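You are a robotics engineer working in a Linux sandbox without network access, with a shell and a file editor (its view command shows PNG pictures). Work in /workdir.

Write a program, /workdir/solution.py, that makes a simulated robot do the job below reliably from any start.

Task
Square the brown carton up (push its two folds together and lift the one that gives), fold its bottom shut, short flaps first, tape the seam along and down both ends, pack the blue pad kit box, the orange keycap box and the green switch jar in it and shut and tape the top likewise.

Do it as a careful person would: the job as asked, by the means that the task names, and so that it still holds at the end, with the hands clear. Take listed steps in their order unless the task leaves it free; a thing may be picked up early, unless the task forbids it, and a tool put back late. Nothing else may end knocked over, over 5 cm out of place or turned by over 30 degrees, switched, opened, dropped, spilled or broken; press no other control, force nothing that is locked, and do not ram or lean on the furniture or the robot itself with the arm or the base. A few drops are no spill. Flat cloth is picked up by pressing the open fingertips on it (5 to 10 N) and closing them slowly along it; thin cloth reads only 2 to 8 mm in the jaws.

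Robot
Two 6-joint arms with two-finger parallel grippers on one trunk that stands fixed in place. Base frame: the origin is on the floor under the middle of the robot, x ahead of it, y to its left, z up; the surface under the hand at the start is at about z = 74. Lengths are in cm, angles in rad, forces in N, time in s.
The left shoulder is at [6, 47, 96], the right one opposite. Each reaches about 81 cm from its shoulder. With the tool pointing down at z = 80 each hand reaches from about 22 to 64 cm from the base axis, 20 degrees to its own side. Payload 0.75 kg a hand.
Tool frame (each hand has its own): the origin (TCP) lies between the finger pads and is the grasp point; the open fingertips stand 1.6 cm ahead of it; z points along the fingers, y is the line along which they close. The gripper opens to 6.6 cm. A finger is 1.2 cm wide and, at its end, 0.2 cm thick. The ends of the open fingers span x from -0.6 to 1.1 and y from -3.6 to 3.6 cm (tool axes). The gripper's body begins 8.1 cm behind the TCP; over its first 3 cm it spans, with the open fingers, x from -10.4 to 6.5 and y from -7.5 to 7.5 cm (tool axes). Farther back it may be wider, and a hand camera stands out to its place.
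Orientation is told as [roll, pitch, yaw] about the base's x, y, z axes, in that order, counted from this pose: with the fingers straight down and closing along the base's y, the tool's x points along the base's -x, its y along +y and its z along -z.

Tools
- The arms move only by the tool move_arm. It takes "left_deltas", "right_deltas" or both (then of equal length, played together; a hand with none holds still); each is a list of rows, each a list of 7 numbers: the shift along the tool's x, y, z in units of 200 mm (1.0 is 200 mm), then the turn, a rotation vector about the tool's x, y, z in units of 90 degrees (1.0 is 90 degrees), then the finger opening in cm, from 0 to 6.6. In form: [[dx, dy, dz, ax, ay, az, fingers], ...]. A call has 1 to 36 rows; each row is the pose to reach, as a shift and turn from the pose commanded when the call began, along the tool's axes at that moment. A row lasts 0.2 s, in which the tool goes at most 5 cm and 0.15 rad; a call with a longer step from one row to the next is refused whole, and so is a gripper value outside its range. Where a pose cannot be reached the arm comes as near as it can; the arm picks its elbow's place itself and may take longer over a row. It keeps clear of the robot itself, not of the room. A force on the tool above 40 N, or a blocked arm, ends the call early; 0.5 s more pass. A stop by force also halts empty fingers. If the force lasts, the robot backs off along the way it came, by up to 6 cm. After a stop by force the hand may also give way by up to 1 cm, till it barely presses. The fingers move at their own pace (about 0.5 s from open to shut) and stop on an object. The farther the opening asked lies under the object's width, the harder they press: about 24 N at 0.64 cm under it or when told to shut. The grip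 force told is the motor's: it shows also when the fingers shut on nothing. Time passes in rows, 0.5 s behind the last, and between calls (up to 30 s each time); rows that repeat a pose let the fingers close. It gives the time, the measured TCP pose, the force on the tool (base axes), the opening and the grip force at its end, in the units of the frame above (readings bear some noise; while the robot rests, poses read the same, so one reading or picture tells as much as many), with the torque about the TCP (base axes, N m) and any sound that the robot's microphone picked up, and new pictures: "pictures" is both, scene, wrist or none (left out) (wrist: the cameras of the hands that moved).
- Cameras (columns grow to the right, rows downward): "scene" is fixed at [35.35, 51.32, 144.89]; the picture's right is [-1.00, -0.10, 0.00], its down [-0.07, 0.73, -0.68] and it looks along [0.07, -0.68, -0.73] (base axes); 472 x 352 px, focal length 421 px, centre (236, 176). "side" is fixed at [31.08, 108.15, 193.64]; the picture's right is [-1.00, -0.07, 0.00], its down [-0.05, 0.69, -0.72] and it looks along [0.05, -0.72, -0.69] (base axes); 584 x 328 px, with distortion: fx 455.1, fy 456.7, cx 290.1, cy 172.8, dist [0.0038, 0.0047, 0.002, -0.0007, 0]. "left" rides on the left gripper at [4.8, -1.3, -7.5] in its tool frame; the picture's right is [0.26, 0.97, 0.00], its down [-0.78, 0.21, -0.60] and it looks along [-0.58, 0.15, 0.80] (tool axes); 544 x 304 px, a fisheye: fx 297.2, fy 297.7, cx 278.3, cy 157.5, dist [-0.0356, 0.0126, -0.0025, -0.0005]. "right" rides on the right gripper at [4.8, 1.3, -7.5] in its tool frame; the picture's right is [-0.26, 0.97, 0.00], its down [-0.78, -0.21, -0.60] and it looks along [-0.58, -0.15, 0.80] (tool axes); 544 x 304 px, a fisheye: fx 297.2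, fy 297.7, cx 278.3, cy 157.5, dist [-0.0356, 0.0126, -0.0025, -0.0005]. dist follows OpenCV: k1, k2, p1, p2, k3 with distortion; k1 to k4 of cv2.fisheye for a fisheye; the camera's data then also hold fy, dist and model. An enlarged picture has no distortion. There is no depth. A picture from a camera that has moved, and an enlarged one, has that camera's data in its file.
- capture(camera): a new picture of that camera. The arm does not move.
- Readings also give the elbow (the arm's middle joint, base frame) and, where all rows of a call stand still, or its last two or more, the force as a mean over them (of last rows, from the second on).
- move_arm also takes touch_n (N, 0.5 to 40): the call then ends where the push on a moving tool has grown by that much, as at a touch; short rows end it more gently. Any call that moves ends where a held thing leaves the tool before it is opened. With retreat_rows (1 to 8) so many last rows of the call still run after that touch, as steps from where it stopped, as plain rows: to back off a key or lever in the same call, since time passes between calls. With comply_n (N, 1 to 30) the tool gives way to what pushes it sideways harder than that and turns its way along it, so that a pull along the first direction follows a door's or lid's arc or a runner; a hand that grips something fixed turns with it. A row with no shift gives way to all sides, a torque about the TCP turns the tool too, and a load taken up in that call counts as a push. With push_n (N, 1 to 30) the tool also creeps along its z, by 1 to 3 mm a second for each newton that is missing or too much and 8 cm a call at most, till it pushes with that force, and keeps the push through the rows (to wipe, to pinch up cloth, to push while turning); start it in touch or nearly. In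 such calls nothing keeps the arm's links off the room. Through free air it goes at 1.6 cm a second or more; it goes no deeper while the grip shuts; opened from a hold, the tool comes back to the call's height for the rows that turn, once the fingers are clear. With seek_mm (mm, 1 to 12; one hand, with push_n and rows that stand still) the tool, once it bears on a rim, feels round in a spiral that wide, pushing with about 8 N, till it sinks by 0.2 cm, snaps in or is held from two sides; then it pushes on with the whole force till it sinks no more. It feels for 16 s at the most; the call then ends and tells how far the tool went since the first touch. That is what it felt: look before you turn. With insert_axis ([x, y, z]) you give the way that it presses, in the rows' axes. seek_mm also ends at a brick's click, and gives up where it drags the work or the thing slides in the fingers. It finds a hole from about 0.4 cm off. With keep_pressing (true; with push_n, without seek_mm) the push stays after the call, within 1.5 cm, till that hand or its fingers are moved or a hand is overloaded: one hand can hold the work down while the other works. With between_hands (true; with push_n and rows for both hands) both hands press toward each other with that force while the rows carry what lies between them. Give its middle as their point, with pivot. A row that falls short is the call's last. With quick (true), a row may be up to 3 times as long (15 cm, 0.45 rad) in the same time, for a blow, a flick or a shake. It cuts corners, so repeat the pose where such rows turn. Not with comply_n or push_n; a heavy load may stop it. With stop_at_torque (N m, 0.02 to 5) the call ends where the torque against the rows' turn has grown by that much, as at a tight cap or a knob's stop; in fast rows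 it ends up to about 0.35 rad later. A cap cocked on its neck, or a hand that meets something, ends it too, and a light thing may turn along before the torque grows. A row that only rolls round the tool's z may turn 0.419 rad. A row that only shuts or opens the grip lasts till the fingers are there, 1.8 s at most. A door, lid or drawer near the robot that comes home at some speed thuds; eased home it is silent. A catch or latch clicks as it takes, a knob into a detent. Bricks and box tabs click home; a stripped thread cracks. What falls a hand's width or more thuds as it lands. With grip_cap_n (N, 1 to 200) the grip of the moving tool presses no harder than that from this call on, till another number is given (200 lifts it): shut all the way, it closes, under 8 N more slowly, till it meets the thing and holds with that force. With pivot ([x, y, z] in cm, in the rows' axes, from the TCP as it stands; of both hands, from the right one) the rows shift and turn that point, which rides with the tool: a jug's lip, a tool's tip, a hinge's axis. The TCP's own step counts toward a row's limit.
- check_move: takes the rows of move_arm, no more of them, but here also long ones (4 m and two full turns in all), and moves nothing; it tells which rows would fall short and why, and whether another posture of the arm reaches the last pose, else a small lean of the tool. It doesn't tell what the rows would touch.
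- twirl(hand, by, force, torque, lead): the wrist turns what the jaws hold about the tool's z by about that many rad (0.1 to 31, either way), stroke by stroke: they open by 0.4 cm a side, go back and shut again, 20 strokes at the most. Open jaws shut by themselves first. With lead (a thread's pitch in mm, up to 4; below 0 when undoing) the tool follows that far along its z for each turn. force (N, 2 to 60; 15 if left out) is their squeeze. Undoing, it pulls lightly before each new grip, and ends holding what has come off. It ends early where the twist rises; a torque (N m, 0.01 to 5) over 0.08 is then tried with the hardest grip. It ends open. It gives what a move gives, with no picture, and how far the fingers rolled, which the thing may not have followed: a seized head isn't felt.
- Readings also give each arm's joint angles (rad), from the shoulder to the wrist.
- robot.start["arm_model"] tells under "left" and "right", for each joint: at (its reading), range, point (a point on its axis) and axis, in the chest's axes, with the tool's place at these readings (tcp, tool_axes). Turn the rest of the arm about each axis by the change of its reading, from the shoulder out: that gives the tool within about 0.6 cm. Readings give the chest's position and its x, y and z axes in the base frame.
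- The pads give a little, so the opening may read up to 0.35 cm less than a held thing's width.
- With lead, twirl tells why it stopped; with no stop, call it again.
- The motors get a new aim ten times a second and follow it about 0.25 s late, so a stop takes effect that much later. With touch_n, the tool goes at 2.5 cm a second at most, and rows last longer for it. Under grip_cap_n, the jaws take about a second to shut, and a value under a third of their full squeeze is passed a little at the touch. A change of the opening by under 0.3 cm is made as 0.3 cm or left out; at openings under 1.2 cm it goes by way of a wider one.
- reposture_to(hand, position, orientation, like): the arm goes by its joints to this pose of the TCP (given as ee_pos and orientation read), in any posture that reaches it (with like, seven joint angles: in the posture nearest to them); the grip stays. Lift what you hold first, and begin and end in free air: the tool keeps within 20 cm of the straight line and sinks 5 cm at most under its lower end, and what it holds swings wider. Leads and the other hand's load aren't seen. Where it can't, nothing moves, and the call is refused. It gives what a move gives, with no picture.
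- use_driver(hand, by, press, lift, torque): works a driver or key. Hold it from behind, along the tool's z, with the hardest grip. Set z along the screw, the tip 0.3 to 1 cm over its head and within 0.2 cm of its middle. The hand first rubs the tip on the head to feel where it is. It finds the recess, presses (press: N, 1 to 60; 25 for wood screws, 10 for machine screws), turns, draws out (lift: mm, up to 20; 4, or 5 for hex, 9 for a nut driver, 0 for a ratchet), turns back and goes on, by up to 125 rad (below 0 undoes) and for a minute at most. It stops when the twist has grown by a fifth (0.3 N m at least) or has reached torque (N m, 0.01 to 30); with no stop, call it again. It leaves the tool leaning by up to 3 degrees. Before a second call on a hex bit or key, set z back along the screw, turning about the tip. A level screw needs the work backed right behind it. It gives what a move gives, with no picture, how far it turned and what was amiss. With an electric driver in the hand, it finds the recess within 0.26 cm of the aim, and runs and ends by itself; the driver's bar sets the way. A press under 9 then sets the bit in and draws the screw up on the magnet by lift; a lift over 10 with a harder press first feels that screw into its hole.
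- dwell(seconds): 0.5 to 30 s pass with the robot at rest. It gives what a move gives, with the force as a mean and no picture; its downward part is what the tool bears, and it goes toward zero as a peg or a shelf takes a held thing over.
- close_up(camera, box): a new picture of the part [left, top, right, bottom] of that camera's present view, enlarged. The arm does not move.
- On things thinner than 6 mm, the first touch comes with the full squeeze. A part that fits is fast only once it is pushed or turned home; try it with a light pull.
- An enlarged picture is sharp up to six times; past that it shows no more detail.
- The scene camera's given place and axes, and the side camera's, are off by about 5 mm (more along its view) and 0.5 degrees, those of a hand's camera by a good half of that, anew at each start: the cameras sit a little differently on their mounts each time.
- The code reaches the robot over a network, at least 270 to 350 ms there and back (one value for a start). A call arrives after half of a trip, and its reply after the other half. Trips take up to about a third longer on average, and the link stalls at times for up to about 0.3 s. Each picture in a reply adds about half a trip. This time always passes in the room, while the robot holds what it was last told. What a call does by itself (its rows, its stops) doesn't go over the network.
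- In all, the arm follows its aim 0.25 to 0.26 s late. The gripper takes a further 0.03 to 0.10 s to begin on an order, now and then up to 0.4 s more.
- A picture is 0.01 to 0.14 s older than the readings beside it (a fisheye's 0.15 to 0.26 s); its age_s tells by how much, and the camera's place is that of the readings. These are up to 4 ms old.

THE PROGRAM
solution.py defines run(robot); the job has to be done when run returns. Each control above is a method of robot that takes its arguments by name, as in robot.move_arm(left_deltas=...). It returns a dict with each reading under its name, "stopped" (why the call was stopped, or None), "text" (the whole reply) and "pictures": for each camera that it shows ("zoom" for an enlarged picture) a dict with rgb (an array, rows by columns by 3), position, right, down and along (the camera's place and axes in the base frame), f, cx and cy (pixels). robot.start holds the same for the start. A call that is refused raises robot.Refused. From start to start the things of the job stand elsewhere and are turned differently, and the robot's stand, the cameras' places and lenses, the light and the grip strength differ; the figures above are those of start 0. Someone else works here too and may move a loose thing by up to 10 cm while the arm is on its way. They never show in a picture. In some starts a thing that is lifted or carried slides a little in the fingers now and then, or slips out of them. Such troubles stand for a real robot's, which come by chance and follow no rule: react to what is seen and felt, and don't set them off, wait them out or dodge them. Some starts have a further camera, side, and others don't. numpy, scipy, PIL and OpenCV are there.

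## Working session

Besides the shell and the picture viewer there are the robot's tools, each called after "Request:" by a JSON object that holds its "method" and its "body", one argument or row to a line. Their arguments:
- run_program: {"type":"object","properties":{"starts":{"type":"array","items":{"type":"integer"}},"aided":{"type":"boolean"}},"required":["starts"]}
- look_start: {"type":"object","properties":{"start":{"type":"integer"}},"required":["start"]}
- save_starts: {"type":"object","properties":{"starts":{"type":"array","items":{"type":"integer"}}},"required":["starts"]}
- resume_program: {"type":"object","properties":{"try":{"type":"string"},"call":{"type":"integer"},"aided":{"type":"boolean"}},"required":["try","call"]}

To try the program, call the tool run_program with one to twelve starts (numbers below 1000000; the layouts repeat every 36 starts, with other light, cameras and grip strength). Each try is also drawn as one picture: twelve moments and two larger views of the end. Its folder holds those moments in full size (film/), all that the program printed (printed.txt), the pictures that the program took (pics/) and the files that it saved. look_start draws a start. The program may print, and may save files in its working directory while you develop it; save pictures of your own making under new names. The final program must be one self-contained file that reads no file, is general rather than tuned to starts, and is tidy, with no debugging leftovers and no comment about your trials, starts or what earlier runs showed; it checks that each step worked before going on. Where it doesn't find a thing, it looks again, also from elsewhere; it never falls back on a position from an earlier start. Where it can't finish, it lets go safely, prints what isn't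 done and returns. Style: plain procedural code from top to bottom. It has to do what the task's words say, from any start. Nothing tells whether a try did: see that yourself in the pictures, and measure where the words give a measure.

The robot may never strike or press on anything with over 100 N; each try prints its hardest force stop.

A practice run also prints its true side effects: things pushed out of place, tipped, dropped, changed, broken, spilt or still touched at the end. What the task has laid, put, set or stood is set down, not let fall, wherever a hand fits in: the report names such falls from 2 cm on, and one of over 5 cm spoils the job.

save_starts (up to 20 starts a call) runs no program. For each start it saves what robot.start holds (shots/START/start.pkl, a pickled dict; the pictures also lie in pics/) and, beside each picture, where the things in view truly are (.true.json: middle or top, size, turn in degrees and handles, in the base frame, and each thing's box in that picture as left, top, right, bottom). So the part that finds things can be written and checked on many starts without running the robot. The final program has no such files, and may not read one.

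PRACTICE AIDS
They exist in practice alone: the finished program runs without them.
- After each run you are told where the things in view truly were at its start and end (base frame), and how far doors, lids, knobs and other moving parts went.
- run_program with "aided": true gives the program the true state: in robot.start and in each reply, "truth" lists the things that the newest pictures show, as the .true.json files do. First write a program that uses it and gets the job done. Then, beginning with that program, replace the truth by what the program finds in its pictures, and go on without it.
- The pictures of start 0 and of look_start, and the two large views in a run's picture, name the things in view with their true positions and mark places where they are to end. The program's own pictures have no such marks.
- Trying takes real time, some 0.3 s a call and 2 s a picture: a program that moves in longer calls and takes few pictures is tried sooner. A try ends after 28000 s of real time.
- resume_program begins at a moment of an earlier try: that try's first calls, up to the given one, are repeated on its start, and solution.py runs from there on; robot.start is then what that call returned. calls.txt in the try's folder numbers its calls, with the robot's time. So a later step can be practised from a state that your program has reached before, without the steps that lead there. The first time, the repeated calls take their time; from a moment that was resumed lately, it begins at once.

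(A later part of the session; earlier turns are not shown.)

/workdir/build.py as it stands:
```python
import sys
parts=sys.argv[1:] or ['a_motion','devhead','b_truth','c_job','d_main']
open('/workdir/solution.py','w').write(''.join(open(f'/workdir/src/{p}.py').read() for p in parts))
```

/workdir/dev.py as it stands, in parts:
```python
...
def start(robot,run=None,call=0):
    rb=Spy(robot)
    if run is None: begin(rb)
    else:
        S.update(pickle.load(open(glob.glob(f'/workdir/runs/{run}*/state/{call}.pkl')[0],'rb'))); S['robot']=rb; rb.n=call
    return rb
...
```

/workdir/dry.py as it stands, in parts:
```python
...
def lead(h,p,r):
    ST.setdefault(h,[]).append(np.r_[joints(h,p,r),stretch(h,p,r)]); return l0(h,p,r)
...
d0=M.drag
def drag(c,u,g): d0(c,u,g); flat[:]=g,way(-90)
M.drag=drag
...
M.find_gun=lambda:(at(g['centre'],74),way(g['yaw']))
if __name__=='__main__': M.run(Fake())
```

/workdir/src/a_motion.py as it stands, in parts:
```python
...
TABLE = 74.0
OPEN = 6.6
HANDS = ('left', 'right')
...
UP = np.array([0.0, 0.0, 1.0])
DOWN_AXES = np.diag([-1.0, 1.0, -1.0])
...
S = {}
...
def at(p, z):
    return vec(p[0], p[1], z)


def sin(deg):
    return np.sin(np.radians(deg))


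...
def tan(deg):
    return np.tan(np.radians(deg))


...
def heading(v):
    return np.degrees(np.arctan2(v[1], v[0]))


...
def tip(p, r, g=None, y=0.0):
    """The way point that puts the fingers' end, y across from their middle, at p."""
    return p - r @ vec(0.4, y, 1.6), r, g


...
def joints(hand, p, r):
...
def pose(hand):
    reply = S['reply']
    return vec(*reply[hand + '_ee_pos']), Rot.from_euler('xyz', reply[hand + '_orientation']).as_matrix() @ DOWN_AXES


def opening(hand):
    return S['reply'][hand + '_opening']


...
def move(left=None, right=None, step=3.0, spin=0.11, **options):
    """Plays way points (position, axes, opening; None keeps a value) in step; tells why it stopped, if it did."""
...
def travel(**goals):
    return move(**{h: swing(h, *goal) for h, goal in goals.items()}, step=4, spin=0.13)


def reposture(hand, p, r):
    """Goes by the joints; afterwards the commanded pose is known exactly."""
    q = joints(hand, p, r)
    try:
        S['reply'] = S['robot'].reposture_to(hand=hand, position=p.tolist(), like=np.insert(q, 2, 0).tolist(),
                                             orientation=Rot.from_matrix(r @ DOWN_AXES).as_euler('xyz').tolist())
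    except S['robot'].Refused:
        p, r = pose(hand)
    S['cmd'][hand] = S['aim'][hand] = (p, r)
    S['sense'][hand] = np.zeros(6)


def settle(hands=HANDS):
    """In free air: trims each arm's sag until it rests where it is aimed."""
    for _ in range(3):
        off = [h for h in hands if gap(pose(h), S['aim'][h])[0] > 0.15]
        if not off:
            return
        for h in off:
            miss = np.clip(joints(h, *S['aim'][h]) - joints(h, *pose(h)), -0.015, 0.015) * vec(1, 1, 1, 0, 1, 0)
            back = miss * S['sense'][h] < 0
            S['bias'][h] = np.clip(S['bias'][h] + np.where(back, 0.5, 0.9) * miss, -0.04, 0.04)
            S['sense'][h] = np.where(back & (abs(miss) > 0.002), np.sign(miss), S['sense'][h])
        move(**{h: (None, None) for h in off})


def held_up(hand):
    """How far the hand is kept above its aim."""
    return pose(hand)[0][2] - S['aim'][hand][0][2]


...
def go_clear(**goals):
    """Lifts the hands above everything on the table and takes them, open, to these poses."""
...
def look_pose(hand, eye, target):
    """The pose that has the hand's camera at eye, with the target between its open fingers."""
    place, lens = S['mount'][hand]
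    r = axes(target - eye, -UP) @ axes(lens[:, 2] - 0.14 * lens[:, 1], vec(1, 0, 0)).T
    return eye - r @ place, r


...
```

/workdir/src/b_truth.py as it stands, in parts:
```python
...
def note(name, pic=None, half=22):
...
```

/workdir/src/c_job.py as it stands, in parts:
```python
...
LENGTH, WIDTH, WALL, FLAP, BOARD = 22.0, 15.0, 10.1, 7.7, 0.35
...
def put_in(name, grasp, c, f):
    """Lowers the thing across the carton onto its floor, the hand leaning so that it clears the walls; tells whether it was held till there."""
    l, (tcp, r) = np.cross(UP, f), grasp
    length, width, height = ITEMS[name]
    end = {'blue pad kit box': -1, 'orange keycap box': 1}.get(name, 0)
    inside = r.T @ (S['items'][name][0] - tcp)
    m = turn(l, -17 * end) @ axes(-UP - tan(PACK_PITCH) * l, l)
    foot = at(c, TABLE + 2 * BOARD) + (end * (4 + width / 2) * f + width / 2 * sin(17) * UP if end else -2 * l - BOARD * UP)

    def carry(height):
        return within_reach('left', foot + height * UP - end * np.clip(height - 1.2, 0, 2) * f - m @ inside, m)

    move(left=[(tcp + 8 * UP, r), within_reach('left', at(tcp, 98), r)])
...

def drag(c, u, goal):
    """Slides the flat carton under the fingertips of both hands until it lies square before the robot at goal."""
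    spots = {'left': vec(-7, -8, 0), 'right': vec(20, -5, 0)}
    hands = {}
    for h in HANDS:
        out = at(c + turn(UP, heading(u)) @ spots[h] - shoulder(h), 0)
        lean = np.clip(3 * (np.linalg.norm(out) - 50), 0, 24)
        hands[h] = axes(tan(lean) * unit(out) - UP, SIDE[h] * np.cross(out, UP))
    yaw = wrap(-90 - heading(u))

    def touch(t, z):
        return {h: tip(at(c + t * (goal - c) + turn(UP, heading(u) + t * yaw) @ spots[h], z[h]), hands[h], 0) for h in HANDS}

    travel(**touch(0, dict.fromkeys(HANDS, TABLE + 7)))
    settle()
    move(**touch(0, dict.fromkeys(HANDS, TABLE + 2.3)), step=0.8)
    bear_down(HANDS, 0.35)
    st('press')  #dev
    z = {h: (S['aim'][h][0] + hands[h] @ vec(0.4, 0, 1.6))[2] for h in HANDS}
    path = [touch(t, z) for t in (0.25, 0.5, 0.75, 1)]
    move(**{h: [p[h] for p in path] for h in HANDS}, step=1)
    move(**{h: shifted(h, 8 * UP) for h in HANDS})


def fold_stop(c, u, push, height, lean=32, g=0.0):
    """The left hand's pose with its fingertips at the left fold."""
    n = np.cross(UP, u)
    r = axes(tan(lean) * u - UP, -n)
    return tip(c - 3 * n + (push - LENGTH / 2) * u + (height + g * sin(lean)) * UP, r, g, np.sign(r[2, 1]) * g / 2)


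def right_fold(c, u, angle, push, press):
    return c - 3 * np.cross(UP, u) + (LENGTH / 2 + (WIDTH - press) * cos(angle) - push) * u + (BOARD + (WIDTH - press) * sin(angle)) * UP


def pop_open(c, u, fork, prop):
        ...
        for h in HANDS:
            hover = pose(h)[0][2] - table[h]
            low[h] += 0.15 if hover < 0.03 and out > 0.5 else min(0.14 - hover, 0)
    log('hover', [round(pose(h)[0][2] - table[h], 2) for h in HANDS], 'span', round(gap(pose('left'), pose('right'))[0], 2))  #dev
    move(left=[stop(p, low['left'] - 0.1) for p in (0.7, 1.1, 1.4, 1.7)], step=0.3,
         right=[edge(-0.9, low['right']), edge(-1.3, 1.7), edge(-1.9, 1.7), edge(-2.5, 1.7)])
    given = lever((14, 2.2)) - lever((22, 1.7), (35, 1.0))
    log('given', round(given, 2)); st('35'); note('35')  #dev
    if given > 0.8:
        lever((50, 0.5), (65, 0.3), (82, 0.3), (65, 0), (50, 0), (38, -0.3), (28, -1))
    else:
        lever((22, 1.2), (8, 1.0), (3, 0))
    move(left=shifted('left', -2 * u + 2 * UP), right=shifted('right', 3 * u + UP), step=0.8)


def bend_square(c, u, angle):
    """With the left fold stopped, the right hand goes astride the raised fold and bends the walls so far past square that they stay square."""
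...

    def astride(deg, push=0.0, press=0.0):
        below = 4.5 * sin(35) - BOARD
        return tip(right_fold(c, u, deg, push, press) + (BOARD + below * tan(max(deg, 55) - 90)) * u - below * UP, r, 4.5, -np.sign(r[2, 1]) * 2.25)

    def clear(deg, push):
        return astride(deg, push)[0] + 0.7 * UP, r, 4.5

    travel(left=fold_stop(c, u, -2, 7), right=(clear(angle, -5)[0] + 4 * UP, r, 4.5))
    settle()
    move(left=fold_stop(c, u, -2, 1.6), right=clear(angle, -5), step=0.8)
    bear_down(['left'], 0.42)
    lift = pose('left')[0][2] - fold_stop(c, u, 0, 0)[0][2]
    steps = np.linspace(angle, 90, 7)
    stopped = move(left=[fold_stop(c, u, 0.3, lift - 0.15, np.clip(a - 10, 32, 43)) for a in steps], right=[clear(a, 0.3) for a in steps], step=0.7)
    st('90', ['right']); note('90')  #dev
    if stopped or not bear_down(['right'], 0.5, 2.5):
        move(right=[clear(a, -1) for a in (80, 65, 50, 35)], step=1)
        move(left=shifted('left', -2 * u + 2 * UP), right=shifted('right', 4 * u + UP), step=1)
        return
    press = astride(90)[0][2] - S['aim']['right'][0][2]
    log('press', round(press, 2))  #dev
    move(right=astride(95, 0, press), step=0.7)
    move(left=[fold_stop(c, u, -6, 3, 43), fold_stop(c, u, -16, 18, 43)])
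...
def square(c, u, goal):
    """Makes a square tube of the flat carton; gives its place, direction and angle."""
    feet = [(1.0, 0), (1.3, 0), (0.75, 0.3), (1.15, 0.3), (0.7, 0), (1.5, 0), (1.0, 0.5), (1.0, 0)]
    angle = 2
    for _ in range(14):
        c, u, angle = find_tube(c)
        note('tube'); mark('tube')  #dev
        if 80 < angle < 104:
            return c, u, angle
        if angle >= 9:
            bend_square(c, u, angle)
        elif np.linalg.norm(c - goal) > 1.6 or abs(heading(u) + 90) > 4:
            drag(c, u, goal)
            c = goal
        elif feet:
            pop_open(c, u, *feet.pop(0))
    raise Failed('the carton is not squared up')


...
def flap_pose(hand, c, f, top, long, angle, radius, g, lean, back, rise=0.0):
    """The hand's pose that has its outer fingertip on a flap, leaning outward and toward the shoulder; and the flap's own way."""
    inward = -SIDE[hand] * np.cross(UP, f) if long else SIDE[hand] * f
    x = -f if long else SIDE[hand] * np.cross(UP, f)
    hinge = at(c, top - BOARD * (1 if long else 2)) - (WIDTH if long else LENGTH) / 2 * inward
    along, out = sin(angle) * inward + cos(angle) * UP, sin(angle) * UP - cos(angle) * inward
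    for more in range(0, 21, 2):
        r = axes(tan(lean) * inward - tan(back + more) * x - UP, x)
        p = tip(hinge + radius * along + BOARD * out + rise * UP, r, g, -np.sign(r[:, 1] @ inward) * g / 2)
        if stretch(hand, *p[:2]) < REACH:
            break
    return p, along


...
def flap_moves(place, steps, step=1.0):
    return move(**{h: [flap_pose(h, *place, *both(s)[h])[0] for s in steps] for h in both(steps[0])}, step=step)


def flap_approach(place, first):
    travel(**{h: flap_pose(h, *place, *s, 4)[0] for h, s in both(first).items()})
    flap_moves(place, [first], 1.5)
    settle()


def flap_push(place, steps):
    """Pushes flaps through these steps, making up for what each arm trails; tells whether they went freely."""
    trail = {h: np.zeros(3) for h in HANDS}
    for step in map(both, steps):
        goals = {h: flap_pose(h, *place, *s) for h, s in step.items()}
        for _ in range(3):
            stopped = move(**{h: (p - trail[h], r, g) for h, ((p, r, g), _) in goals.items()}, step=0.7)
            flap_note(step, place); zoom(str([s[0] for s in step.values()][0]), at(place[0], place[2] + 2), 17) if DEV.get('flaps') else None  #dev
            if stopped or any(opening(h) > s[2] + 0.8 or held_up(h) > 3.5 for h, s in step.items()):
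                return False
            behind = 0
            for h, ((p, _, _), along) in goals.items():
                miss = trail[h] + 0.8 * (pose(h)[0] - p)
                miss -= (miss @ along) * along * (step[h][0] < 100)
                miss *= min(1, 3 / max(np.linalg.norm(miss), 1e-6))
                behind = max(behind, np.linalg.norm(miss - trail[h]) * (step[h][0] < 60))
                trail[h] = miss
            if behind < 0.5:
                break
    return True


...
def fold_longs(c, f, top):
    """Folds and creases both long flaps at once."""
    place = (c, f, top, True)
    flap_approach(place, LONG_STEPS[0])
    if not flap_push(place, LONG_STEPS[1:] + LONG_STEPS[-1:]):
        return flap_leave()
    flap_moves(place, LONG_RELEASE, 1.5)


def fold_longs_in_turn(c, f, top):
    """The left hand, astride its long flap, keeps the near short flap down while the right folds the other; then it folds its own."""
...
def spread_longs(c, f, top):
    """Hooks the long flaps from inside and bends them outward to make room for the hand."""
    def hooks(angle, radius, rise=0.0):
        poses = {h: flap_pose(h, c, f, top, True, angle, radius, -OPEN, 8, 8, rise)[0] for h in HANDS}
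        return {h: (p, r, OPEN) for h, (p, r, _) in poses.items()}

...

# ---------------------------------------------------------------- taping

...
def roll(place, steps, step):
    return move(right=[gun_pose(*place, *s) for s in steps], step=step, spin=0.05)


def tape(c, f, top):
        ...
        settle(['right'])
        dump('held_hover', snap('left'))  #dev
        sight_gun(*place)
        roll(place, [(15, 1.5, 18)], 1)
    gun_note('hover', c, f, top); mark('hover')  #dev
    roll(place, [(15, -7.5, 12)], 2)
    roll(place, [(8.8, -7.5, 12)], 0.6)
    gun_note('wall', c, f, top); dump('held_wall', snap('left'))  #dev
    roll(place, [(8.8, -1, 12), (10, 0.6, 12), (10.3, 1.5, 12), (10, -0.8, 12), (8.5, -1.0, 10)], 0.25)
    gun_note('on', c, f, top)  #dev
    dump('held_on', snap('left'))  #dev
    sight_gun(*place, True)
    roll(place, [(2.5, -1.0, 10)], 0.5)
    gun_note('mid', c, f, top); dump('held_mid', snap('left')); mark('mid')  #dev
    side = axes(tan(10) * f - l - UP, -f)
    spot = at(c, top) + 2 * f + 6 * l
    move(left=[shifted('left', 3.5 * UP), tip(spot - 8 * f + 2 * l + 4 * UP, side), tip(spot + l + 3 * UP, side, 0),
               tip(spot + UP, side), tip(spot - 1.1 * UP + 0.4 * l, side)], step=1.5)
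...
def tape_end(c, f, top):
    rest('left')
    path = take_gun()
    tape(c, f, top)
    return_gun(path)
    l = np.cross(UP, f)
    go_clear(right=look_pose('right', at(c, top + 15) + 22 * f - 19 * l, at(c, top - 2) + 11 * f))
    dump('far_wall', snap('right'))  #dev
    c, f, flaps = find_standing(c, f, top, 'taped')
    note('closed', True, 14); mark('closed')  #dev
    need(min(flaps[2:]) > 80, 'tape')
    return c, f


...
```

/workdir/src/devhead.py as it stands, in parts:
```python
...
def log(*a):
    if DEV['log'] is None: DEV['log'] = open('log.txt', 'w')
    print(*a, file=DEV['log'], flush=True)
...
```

```bash
cd /workdir && python3 - <<'E'
s=open('src/a_motion.py').read()
s=s.replace("for h, goal in goals.items()}, step=4, spin=0.13)","for h, goal in goals.items()}, step=3.8)")
a=s.index('def reposture('); b=s.index('def settle(')
s=s[:a]+'''def reposture(hand, p, r):
    """Goes by the joints; afterwards the commanded pose is known exactly."""
    S['aim'][hand], S['sense'][hand] = (p, r), np.zeros(6)
    p, r = lead(hand, p, r)
    try:
        S['reply'] = S['robot'].reposture_to(hand=hand, position=p.tolist(), like=np.insert(joints(hand, p, r), 2, 0).tolist(),
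                                             orientation=Rot.from_matrix(r @ DOWN_AXES).as_euler('xyz').tolist())
    except S['robot'].Refused:
        S['aim'][hand] = pose(hand)
        lead(hand, *pose(hand))


'''+s[b:]
open('src/a_motion.py','w').write(s)

s=open('src/c_job.py').read()
s=s.replace("if given > 0.8:","if given > 0.6:").replace("(65, 0.3), (82, 0.3), (65, 0), (50, 0), (38, -0.3), (28, -1))","(65, 0.3), (80, 0.3), (90, 0.2), (75, 0), (60, 0), (45, -0.3), (32, -1))")
s=s.replace("feet = [(1.0, 0), (1.3, 0), (0.75, 0.3), (1.15, 0.3), (0.7, 0), (1.5, 0), (1.0, 0.5), (1.0, 0)]","feet = [(1.3, 0), (1.55, 0), (1.05, 0), (1.3, 0.35), (1.8, 0), (0.8, 0.35), (1.3, 0)]")
a=s.index("    def astride(deg, push=0.0, press=0.0):"); b=s.index("    travel(left=fold_stop(c, u, -2, 7), right=(clear")
s=s[:a]+'''    def astride(deg, push=0.0, press=0.0):
        g, back = np.interp(deg, (55, 90), (3.2, 4.5)), 3.35 - 2.2 * max(tan(deg - 90), 0)
        return tip(right_fold(c, u, deg, push, press) - back * u + BOARD * UP, r, g, np.sign(r[2, 1]) * g / 2)

    def clear(deg, push, rise=0.6):
        p, _, g = astride(deg, push)
        return p + rise * UP, r, g

'''+s[b:]
s=s.replace("right=(clear(angle, -5)[0] + 4 * UP, r, 4.5))","right=clear(angle, -4, 5))").replace("right=clear(angle, -5), step=0.8)","right=clear(angle, -4, 1), step=0.8)")
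s=s.replace('''    steps = np.linspace(angle, 90, 7)
''','''    steps = np.linspace(angle, 90, 7)
    move(left=fold_stop(c, u, -0.4, lift + 0.1), right=clear(angle, -0.6, 0.8), step=0.7)
''')
s=s.replace('''        if angle >= 9:
            bend_square(c, u, angle)
        elif np.linalg.norm(c - goal) > 1.6 or abs(heading(u) + 90) > 4:
            drag(c, u, goal)
            c = goal
        elif feet:''','''        astray = max(np.linalg.norm(c - goal), abs(heading(u) + 90) / 2.5)
        if astray > (1.6 if angle < 9 else 5.5) and angle < 50:
            drag(c, u, goal, angle)
            c = goal
        elif angle >= 9:
            bend_square(c, u, angle)
        elif feet:''')
s=s.replace("def drag(c, u, goal):","def drag(c, u, goal, angle):").replace('''    travel(**touch(0, dict.fromkeys(HANDS, TABLE + 7)))
    settle()''','''    travel(**touch(0, dict.fromkeys(HANDS, TABLE + 7 + WIDTH * sin(angle))))
    settle()''')
s=s.replace("end = {'blue pad kit box': -1, 'orange keycap box': 1}.get(name, 0)","end = {'blue pad kit box': 1, 'orange keycap box': -1}.get(name, 0)")
# spreading through flap_push
s=s.replace("p = tip(hinge + radius * along + BOARD * out + rise * UP, r, g, -np.sign","p = tip(hinge + radius * along + BOARD * out + rise * UP, r, abs(g), -np.sign")
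s=s.replace("opening(h) > s[2] + 0.8","opening(h) > abs(s[2]) + 0.8")
a=s.index("    def hooks(angle, radius, rise=0.0):"); b=s.index("# ---------------------------------------------------------------- taping")
s=s[:a]+'''    place = (c, f, top, True)
    flap_approach(place, (24, 5.2, -OPEN, 8, 8), 6)
    flap_push(place, [(angle, 5.2, -OPEN, 8, 8) for angle in (0, -12, -24, -36, -50, -64)])
    note('spread')  #dev
    flap_moves(place, [(-45, 5.2, -OPEN, 8, 8), (-15, 5.5, -OPEN, 8, 8), (-15, 5.5, -OPEN, 8, 8, 8)], 1.5)


'''+s[b:]
s=s.replace('''def flap_approach(place, first):
    travel(**{h: flap_pose(h, *place, *s, 4)[0]''','''def flap_approach(place, first, rise=4):
    travel(**{h: flap_pose(h, *place, *s, rise)[0]''')
s=s.replace('''    roll(place, [(8.8, -1, 12), (10, 0.6, 12), (10.3, 1.5, 12), (10, -0.8, 12), (8.5, -1.0, 10)], 0.25)
''','''    for h in (1.9, 3.2, 4.5):
        roll(place, [(8.8, -1, 12)] * (h < 2) + [(10, h - 1.2, 12), (10.3, h, 12), (9.9, h - 0.4, 12), (9.9, -0.8, 12), (8.5, -1.0, 10)], 0.25)
        if held_up('right') > 1:
            break
''')
s=s.replace("go_clear(right=look_pose('right', at(c, top + 15) + 22 * f - 19 * l, at(c, top - 2) + 11 * f))","go_clear(right=look_pose('right', at(c, top + 13) + 19 * f - 19 * l, at(c, top - 2) + 11 * f))")
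open('src/c_job.py','w').write(s)
E
python3 build.py; for n in 6 19 2; do python3 dry.py $n 2>&1 | grep -E 'LIMIT|FAILED|DONE|Error' | cut -c1-150; done; ls runs/065_start106/data | tr '\n' ' '
```

```text
FAILED Traceback (most recent call last):
TypeError: drag() takes 3 positional arguments but 4 were given
FAILED Traceback (most recent call last):
TypeError: drag() takes 3 positional arguments but 4 were given
FAILED Traceback (most recent call last):
TypeError: drag() takes 3 positional arguments but 4 were given
01_tube.pkl 02_survey1.pkl 03_survey2.pkl 04_item_blue_None.pkl 05_item_blue_8.pkl 06_item_blue_3.4.pkl 07_look_blue.pkl 08_item_orange_None.pkl 09_item_orange_8.pkl 10_item_orange_3.4.pkl 11_look_orange.pkl 12_item_green_None.pkl 13_item_green_8.pkl 14_item_green_3.4.pkl 15_look_green.pkl 16_tube.pkl 17_tube.pkl 18_tube.pkl 19_tube.pkl 20_tube.pkl 21_tube.pkl 22_open_bottom.pkl 23_shorts_bottom.pkl 24_shorts_bottom.pkl 25_longs_bottom.pkl 26_gun_high.pkl 27_gun_10.pkl 28_gun_4.pkl 29_gun_up.pkl 30_held_side.pkl 31_held_hover.pkl 32_held_hover.pkl 33_held_wall.pkl 34_held_on.pkl 35_held_mid.pkl 36_far_wall.pkl 37_taped_bottom.pkl 38_open_top.pkl 39_spread_top.pkl 40_look_blue.pkl 41_item_blue_None.pkl 42_item_blue_8.pkl 43_item_blue_3.4.pkl 44_packed_blue.pkl 45_spread_top.pkl 46_look_orange.pkl 47_item_orange_None.pkl 48_item_orange_8.pkl 49_item_orange_3.4.pkl 50_packed_orange.pkl 51_spread_top.pkl 52_look_green.pkl 53_item_green_None.pkl 54_item_green_8.pkl 55_item_green_3.4.pkl 56_packed_green.pkl 57_spread_top.pkl 58_shorts_top.pkl 59_longs_top.pkl 60_gun_high.pkl 61_gun_10.pkl 62_gun_4.pkl 63_gun_up.pkl 64_held_side.pkl 65_held_hover.pkl 66_held_hover.pkl 67_held_wall.pkl 68_held_on.pkl 69_held_mid.pkl 70_far_wall.pkl 
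```

```bash
cd /workdir && sed -i 's/^def drag(c,u,g): d0(c,u,g)/def drag(c,u,g,a): d0(c,u,g,a)/' dry.py; for n in 6 19 2; do python3 dry.py $n 2>&1 | grep -E 'LIMIT|FAILED|DONE|Error' | cut -c1-150; done
cat > dm.py <<'E'
# dm.py cols scale cams pattern... : montage of dump pictures -> v/m.png
import sys,glob,pickle,cv2,numpy as np
def montage(tiles,cols,sc,out='/workdir/v/m.png'):
    W=max(t.shape[1] for t,_ in tiles); H=max(t.shape[0] for t,_ in tiles); W,H=int(W*sc),int(H*sc)
    M=np.zeros((H*((len(tiles)+cols-1)//cols),W*cols,3),np.uint8)
    for i,(t,n) in enumerate(tiles):
        t=cv2.resize(t,None,fx=sc,fy=sc,interpolation=cv2.INTER_AREA if sc<1 else cv2.INTER_LINEAR)[:H,:W]; y,x=i//cols*H,i%cols*W
        M[y:y+t.shape[0],x:x+t.shape[1]]=t; cv2.putText(M,n,(x+3,y+12),0,.42,(0,255,255),1)
    cv2.imwrite(out,M[...,::-1])
if __name__=='__main__':
    T=[]
    for pat in sys.argv[4:]:
        for f in sorted(glob.glob('/workdir/runs/'+pat)):
            d=pickle.load(open(f,'rb'))
            T+=[(d['pics'][c]['rgb'],f.split('/')[3][-3:]+' '+f.split('/')[-1][:-4]+' '+c) for c in sys.argv[3].split(',') if c in d['pics']]
    montage(T,int(sys.argv[1]),float(sys.argv[2]))
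E
python3 dm.py 3 0.85 left,right,scene '065_start106/data/2[1245]_*' '065_start106/data/37_*'
```

```text
  LIMIT 112 right ['body'] [31.9 -2.  89. ] [1.43, 0.73, 1.64, -1.52, 1.32, 0.77] 45.5
DONE
  LIMIT 189 right ['far'] [ 47.3  -7.5 114.8] [0.75, 0.52, 0.6, 0.05, 1.49, -0.52] 59.4
  LIMIT 191 right ['far'] [ 47.1  -7.4 114.9] [0.75, 0.52, 0.6, 0.05, 1.49, -0.51] 59.3
DONE
  LIMIT 129 right ['body'] [32.5 -9.  88.9] [1.39, 0.6, 1.95, -1.62, 1.33, 0.97] 38.8
DONE
```

View /workdir/v/m.png

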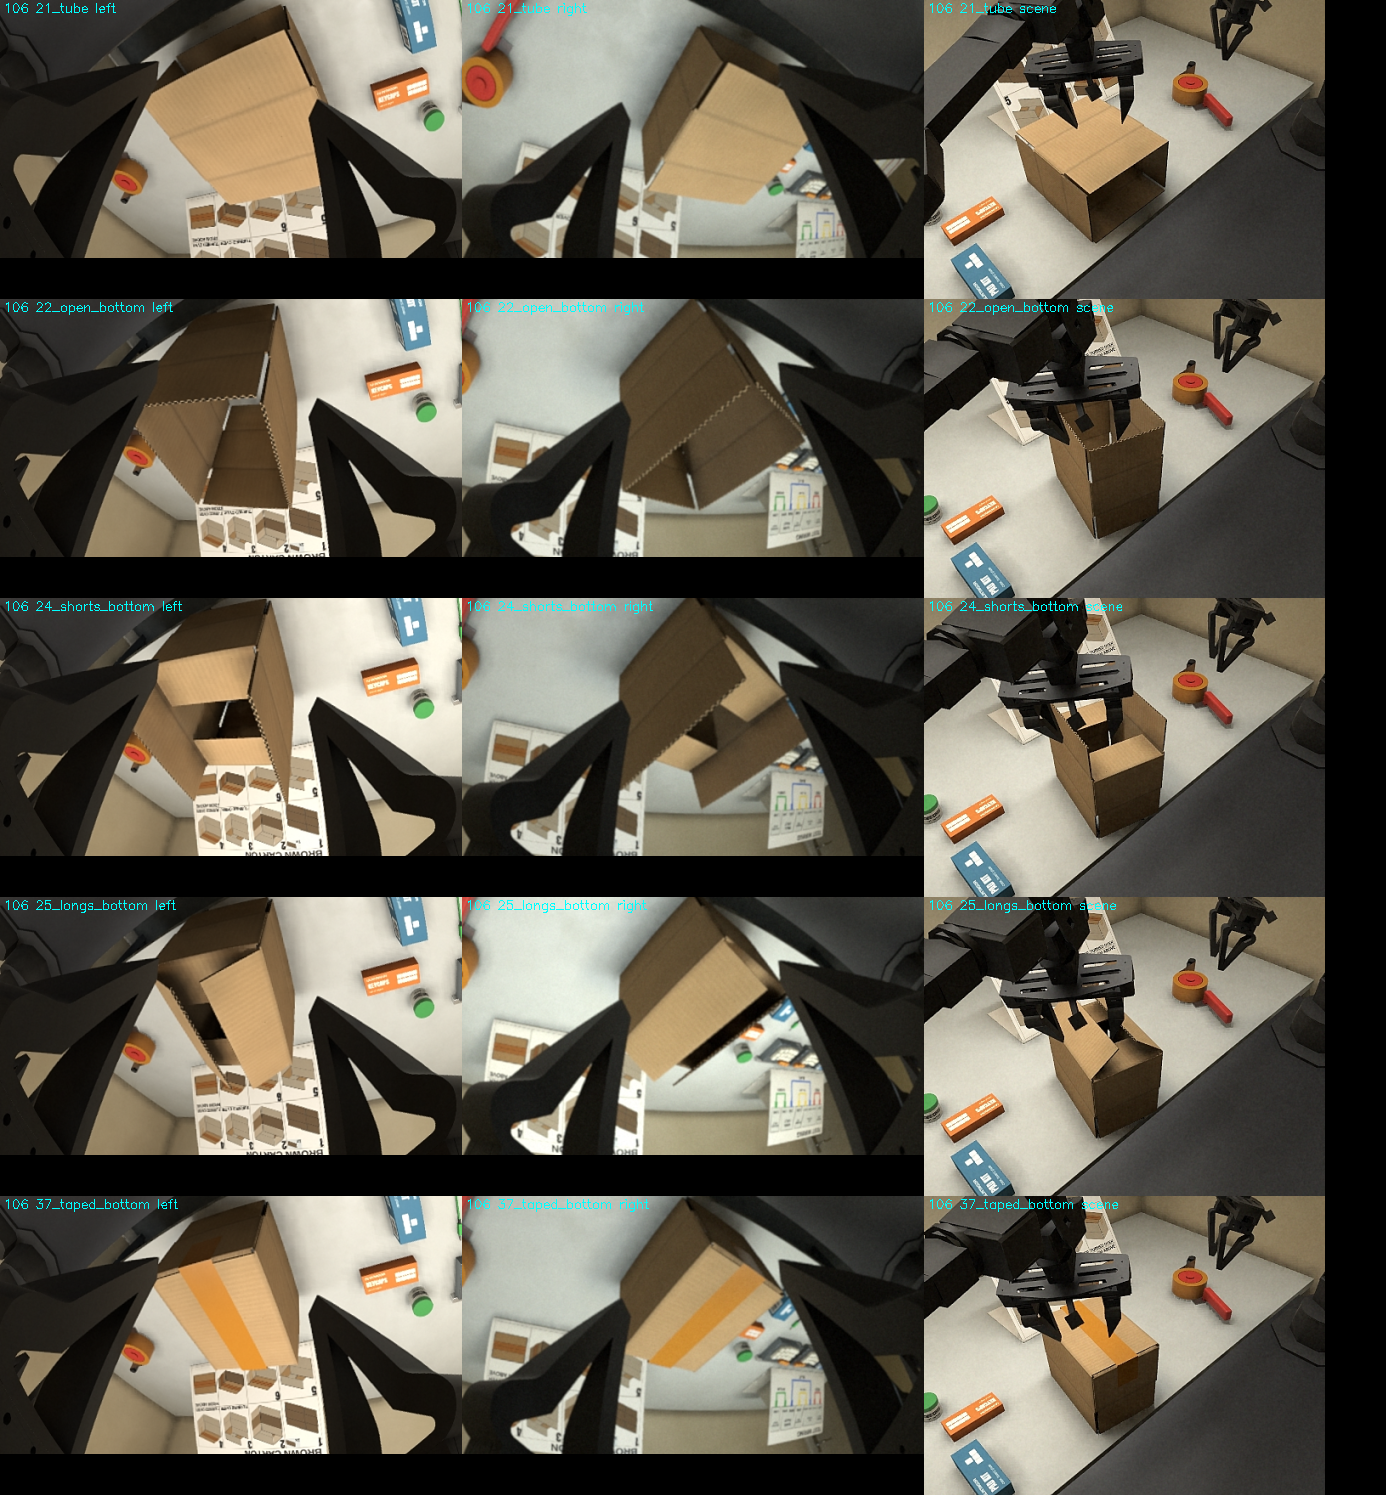

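```bash
cd /workdir && cat > cstat.py <<'E'
import pickle,glob,cv2,numpy as np
from dm import montage
np.set_printoptions(precision=2,suppress=True,linewidth=200)
def feats(rgb):
    x=np.log(cv2.GaussianBlur(rgb.astype(np.float32),(0,0),0.8)+4)
    return x.mean(2),x[...,0]-x[...,1],x[...,1]-x[...,2]
T=[]
fs=[sorted(glob.glob(r+'/data/*open_bottom*'))[:1] for r in sorted(glob.glob('runs/06[045]_*'))]
fs={f[0].split('/')[1][-3:]:f[0] for f in fs if f}
for s,f in list(fs.items())[:8]:
    d=pickle.load(open(f,'rb'))
    for cam in ('left','right','scene'):
        rgb=d['pics'][cam]['rgb']; L,a,b=feats(rgb)
        m=(L>np.percentile(L,70))&(np.hypot(a,b)<0.2)&(rgb.max(2)<252)
        a0,b0=np.median(a[m]),np.median(b[m]); a=a-a0; b=b-b0
        H=np.histogram2d(b.ravel(),a.ravel(),bins=(130,130),range=((-0.7,1.25),(-0.7,1.25)))[0]
        im=cv2.applyColorMap(np.clip(np.log1p(H)*36,0,255).astype(np.uint8),cv2.COLORMAP_INFERNO)[...,::-1].copy()
        im=cv2.resize(im,None,fx=2,fy=2,interpolation=0)
        for v in (0,.25,.5,.75):
            k=int((v+.7)/1.95*260); im[k,::4]=120; im[::4,k]=120
        T.append((im,f'{s} {cam} {a0:.2f} {b0:.2f} L{np.exp(np.median(L[m])):.0f}'))
montage(T,6,0.9)
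E
python3 cstat.py
```

```text
(no output)
```

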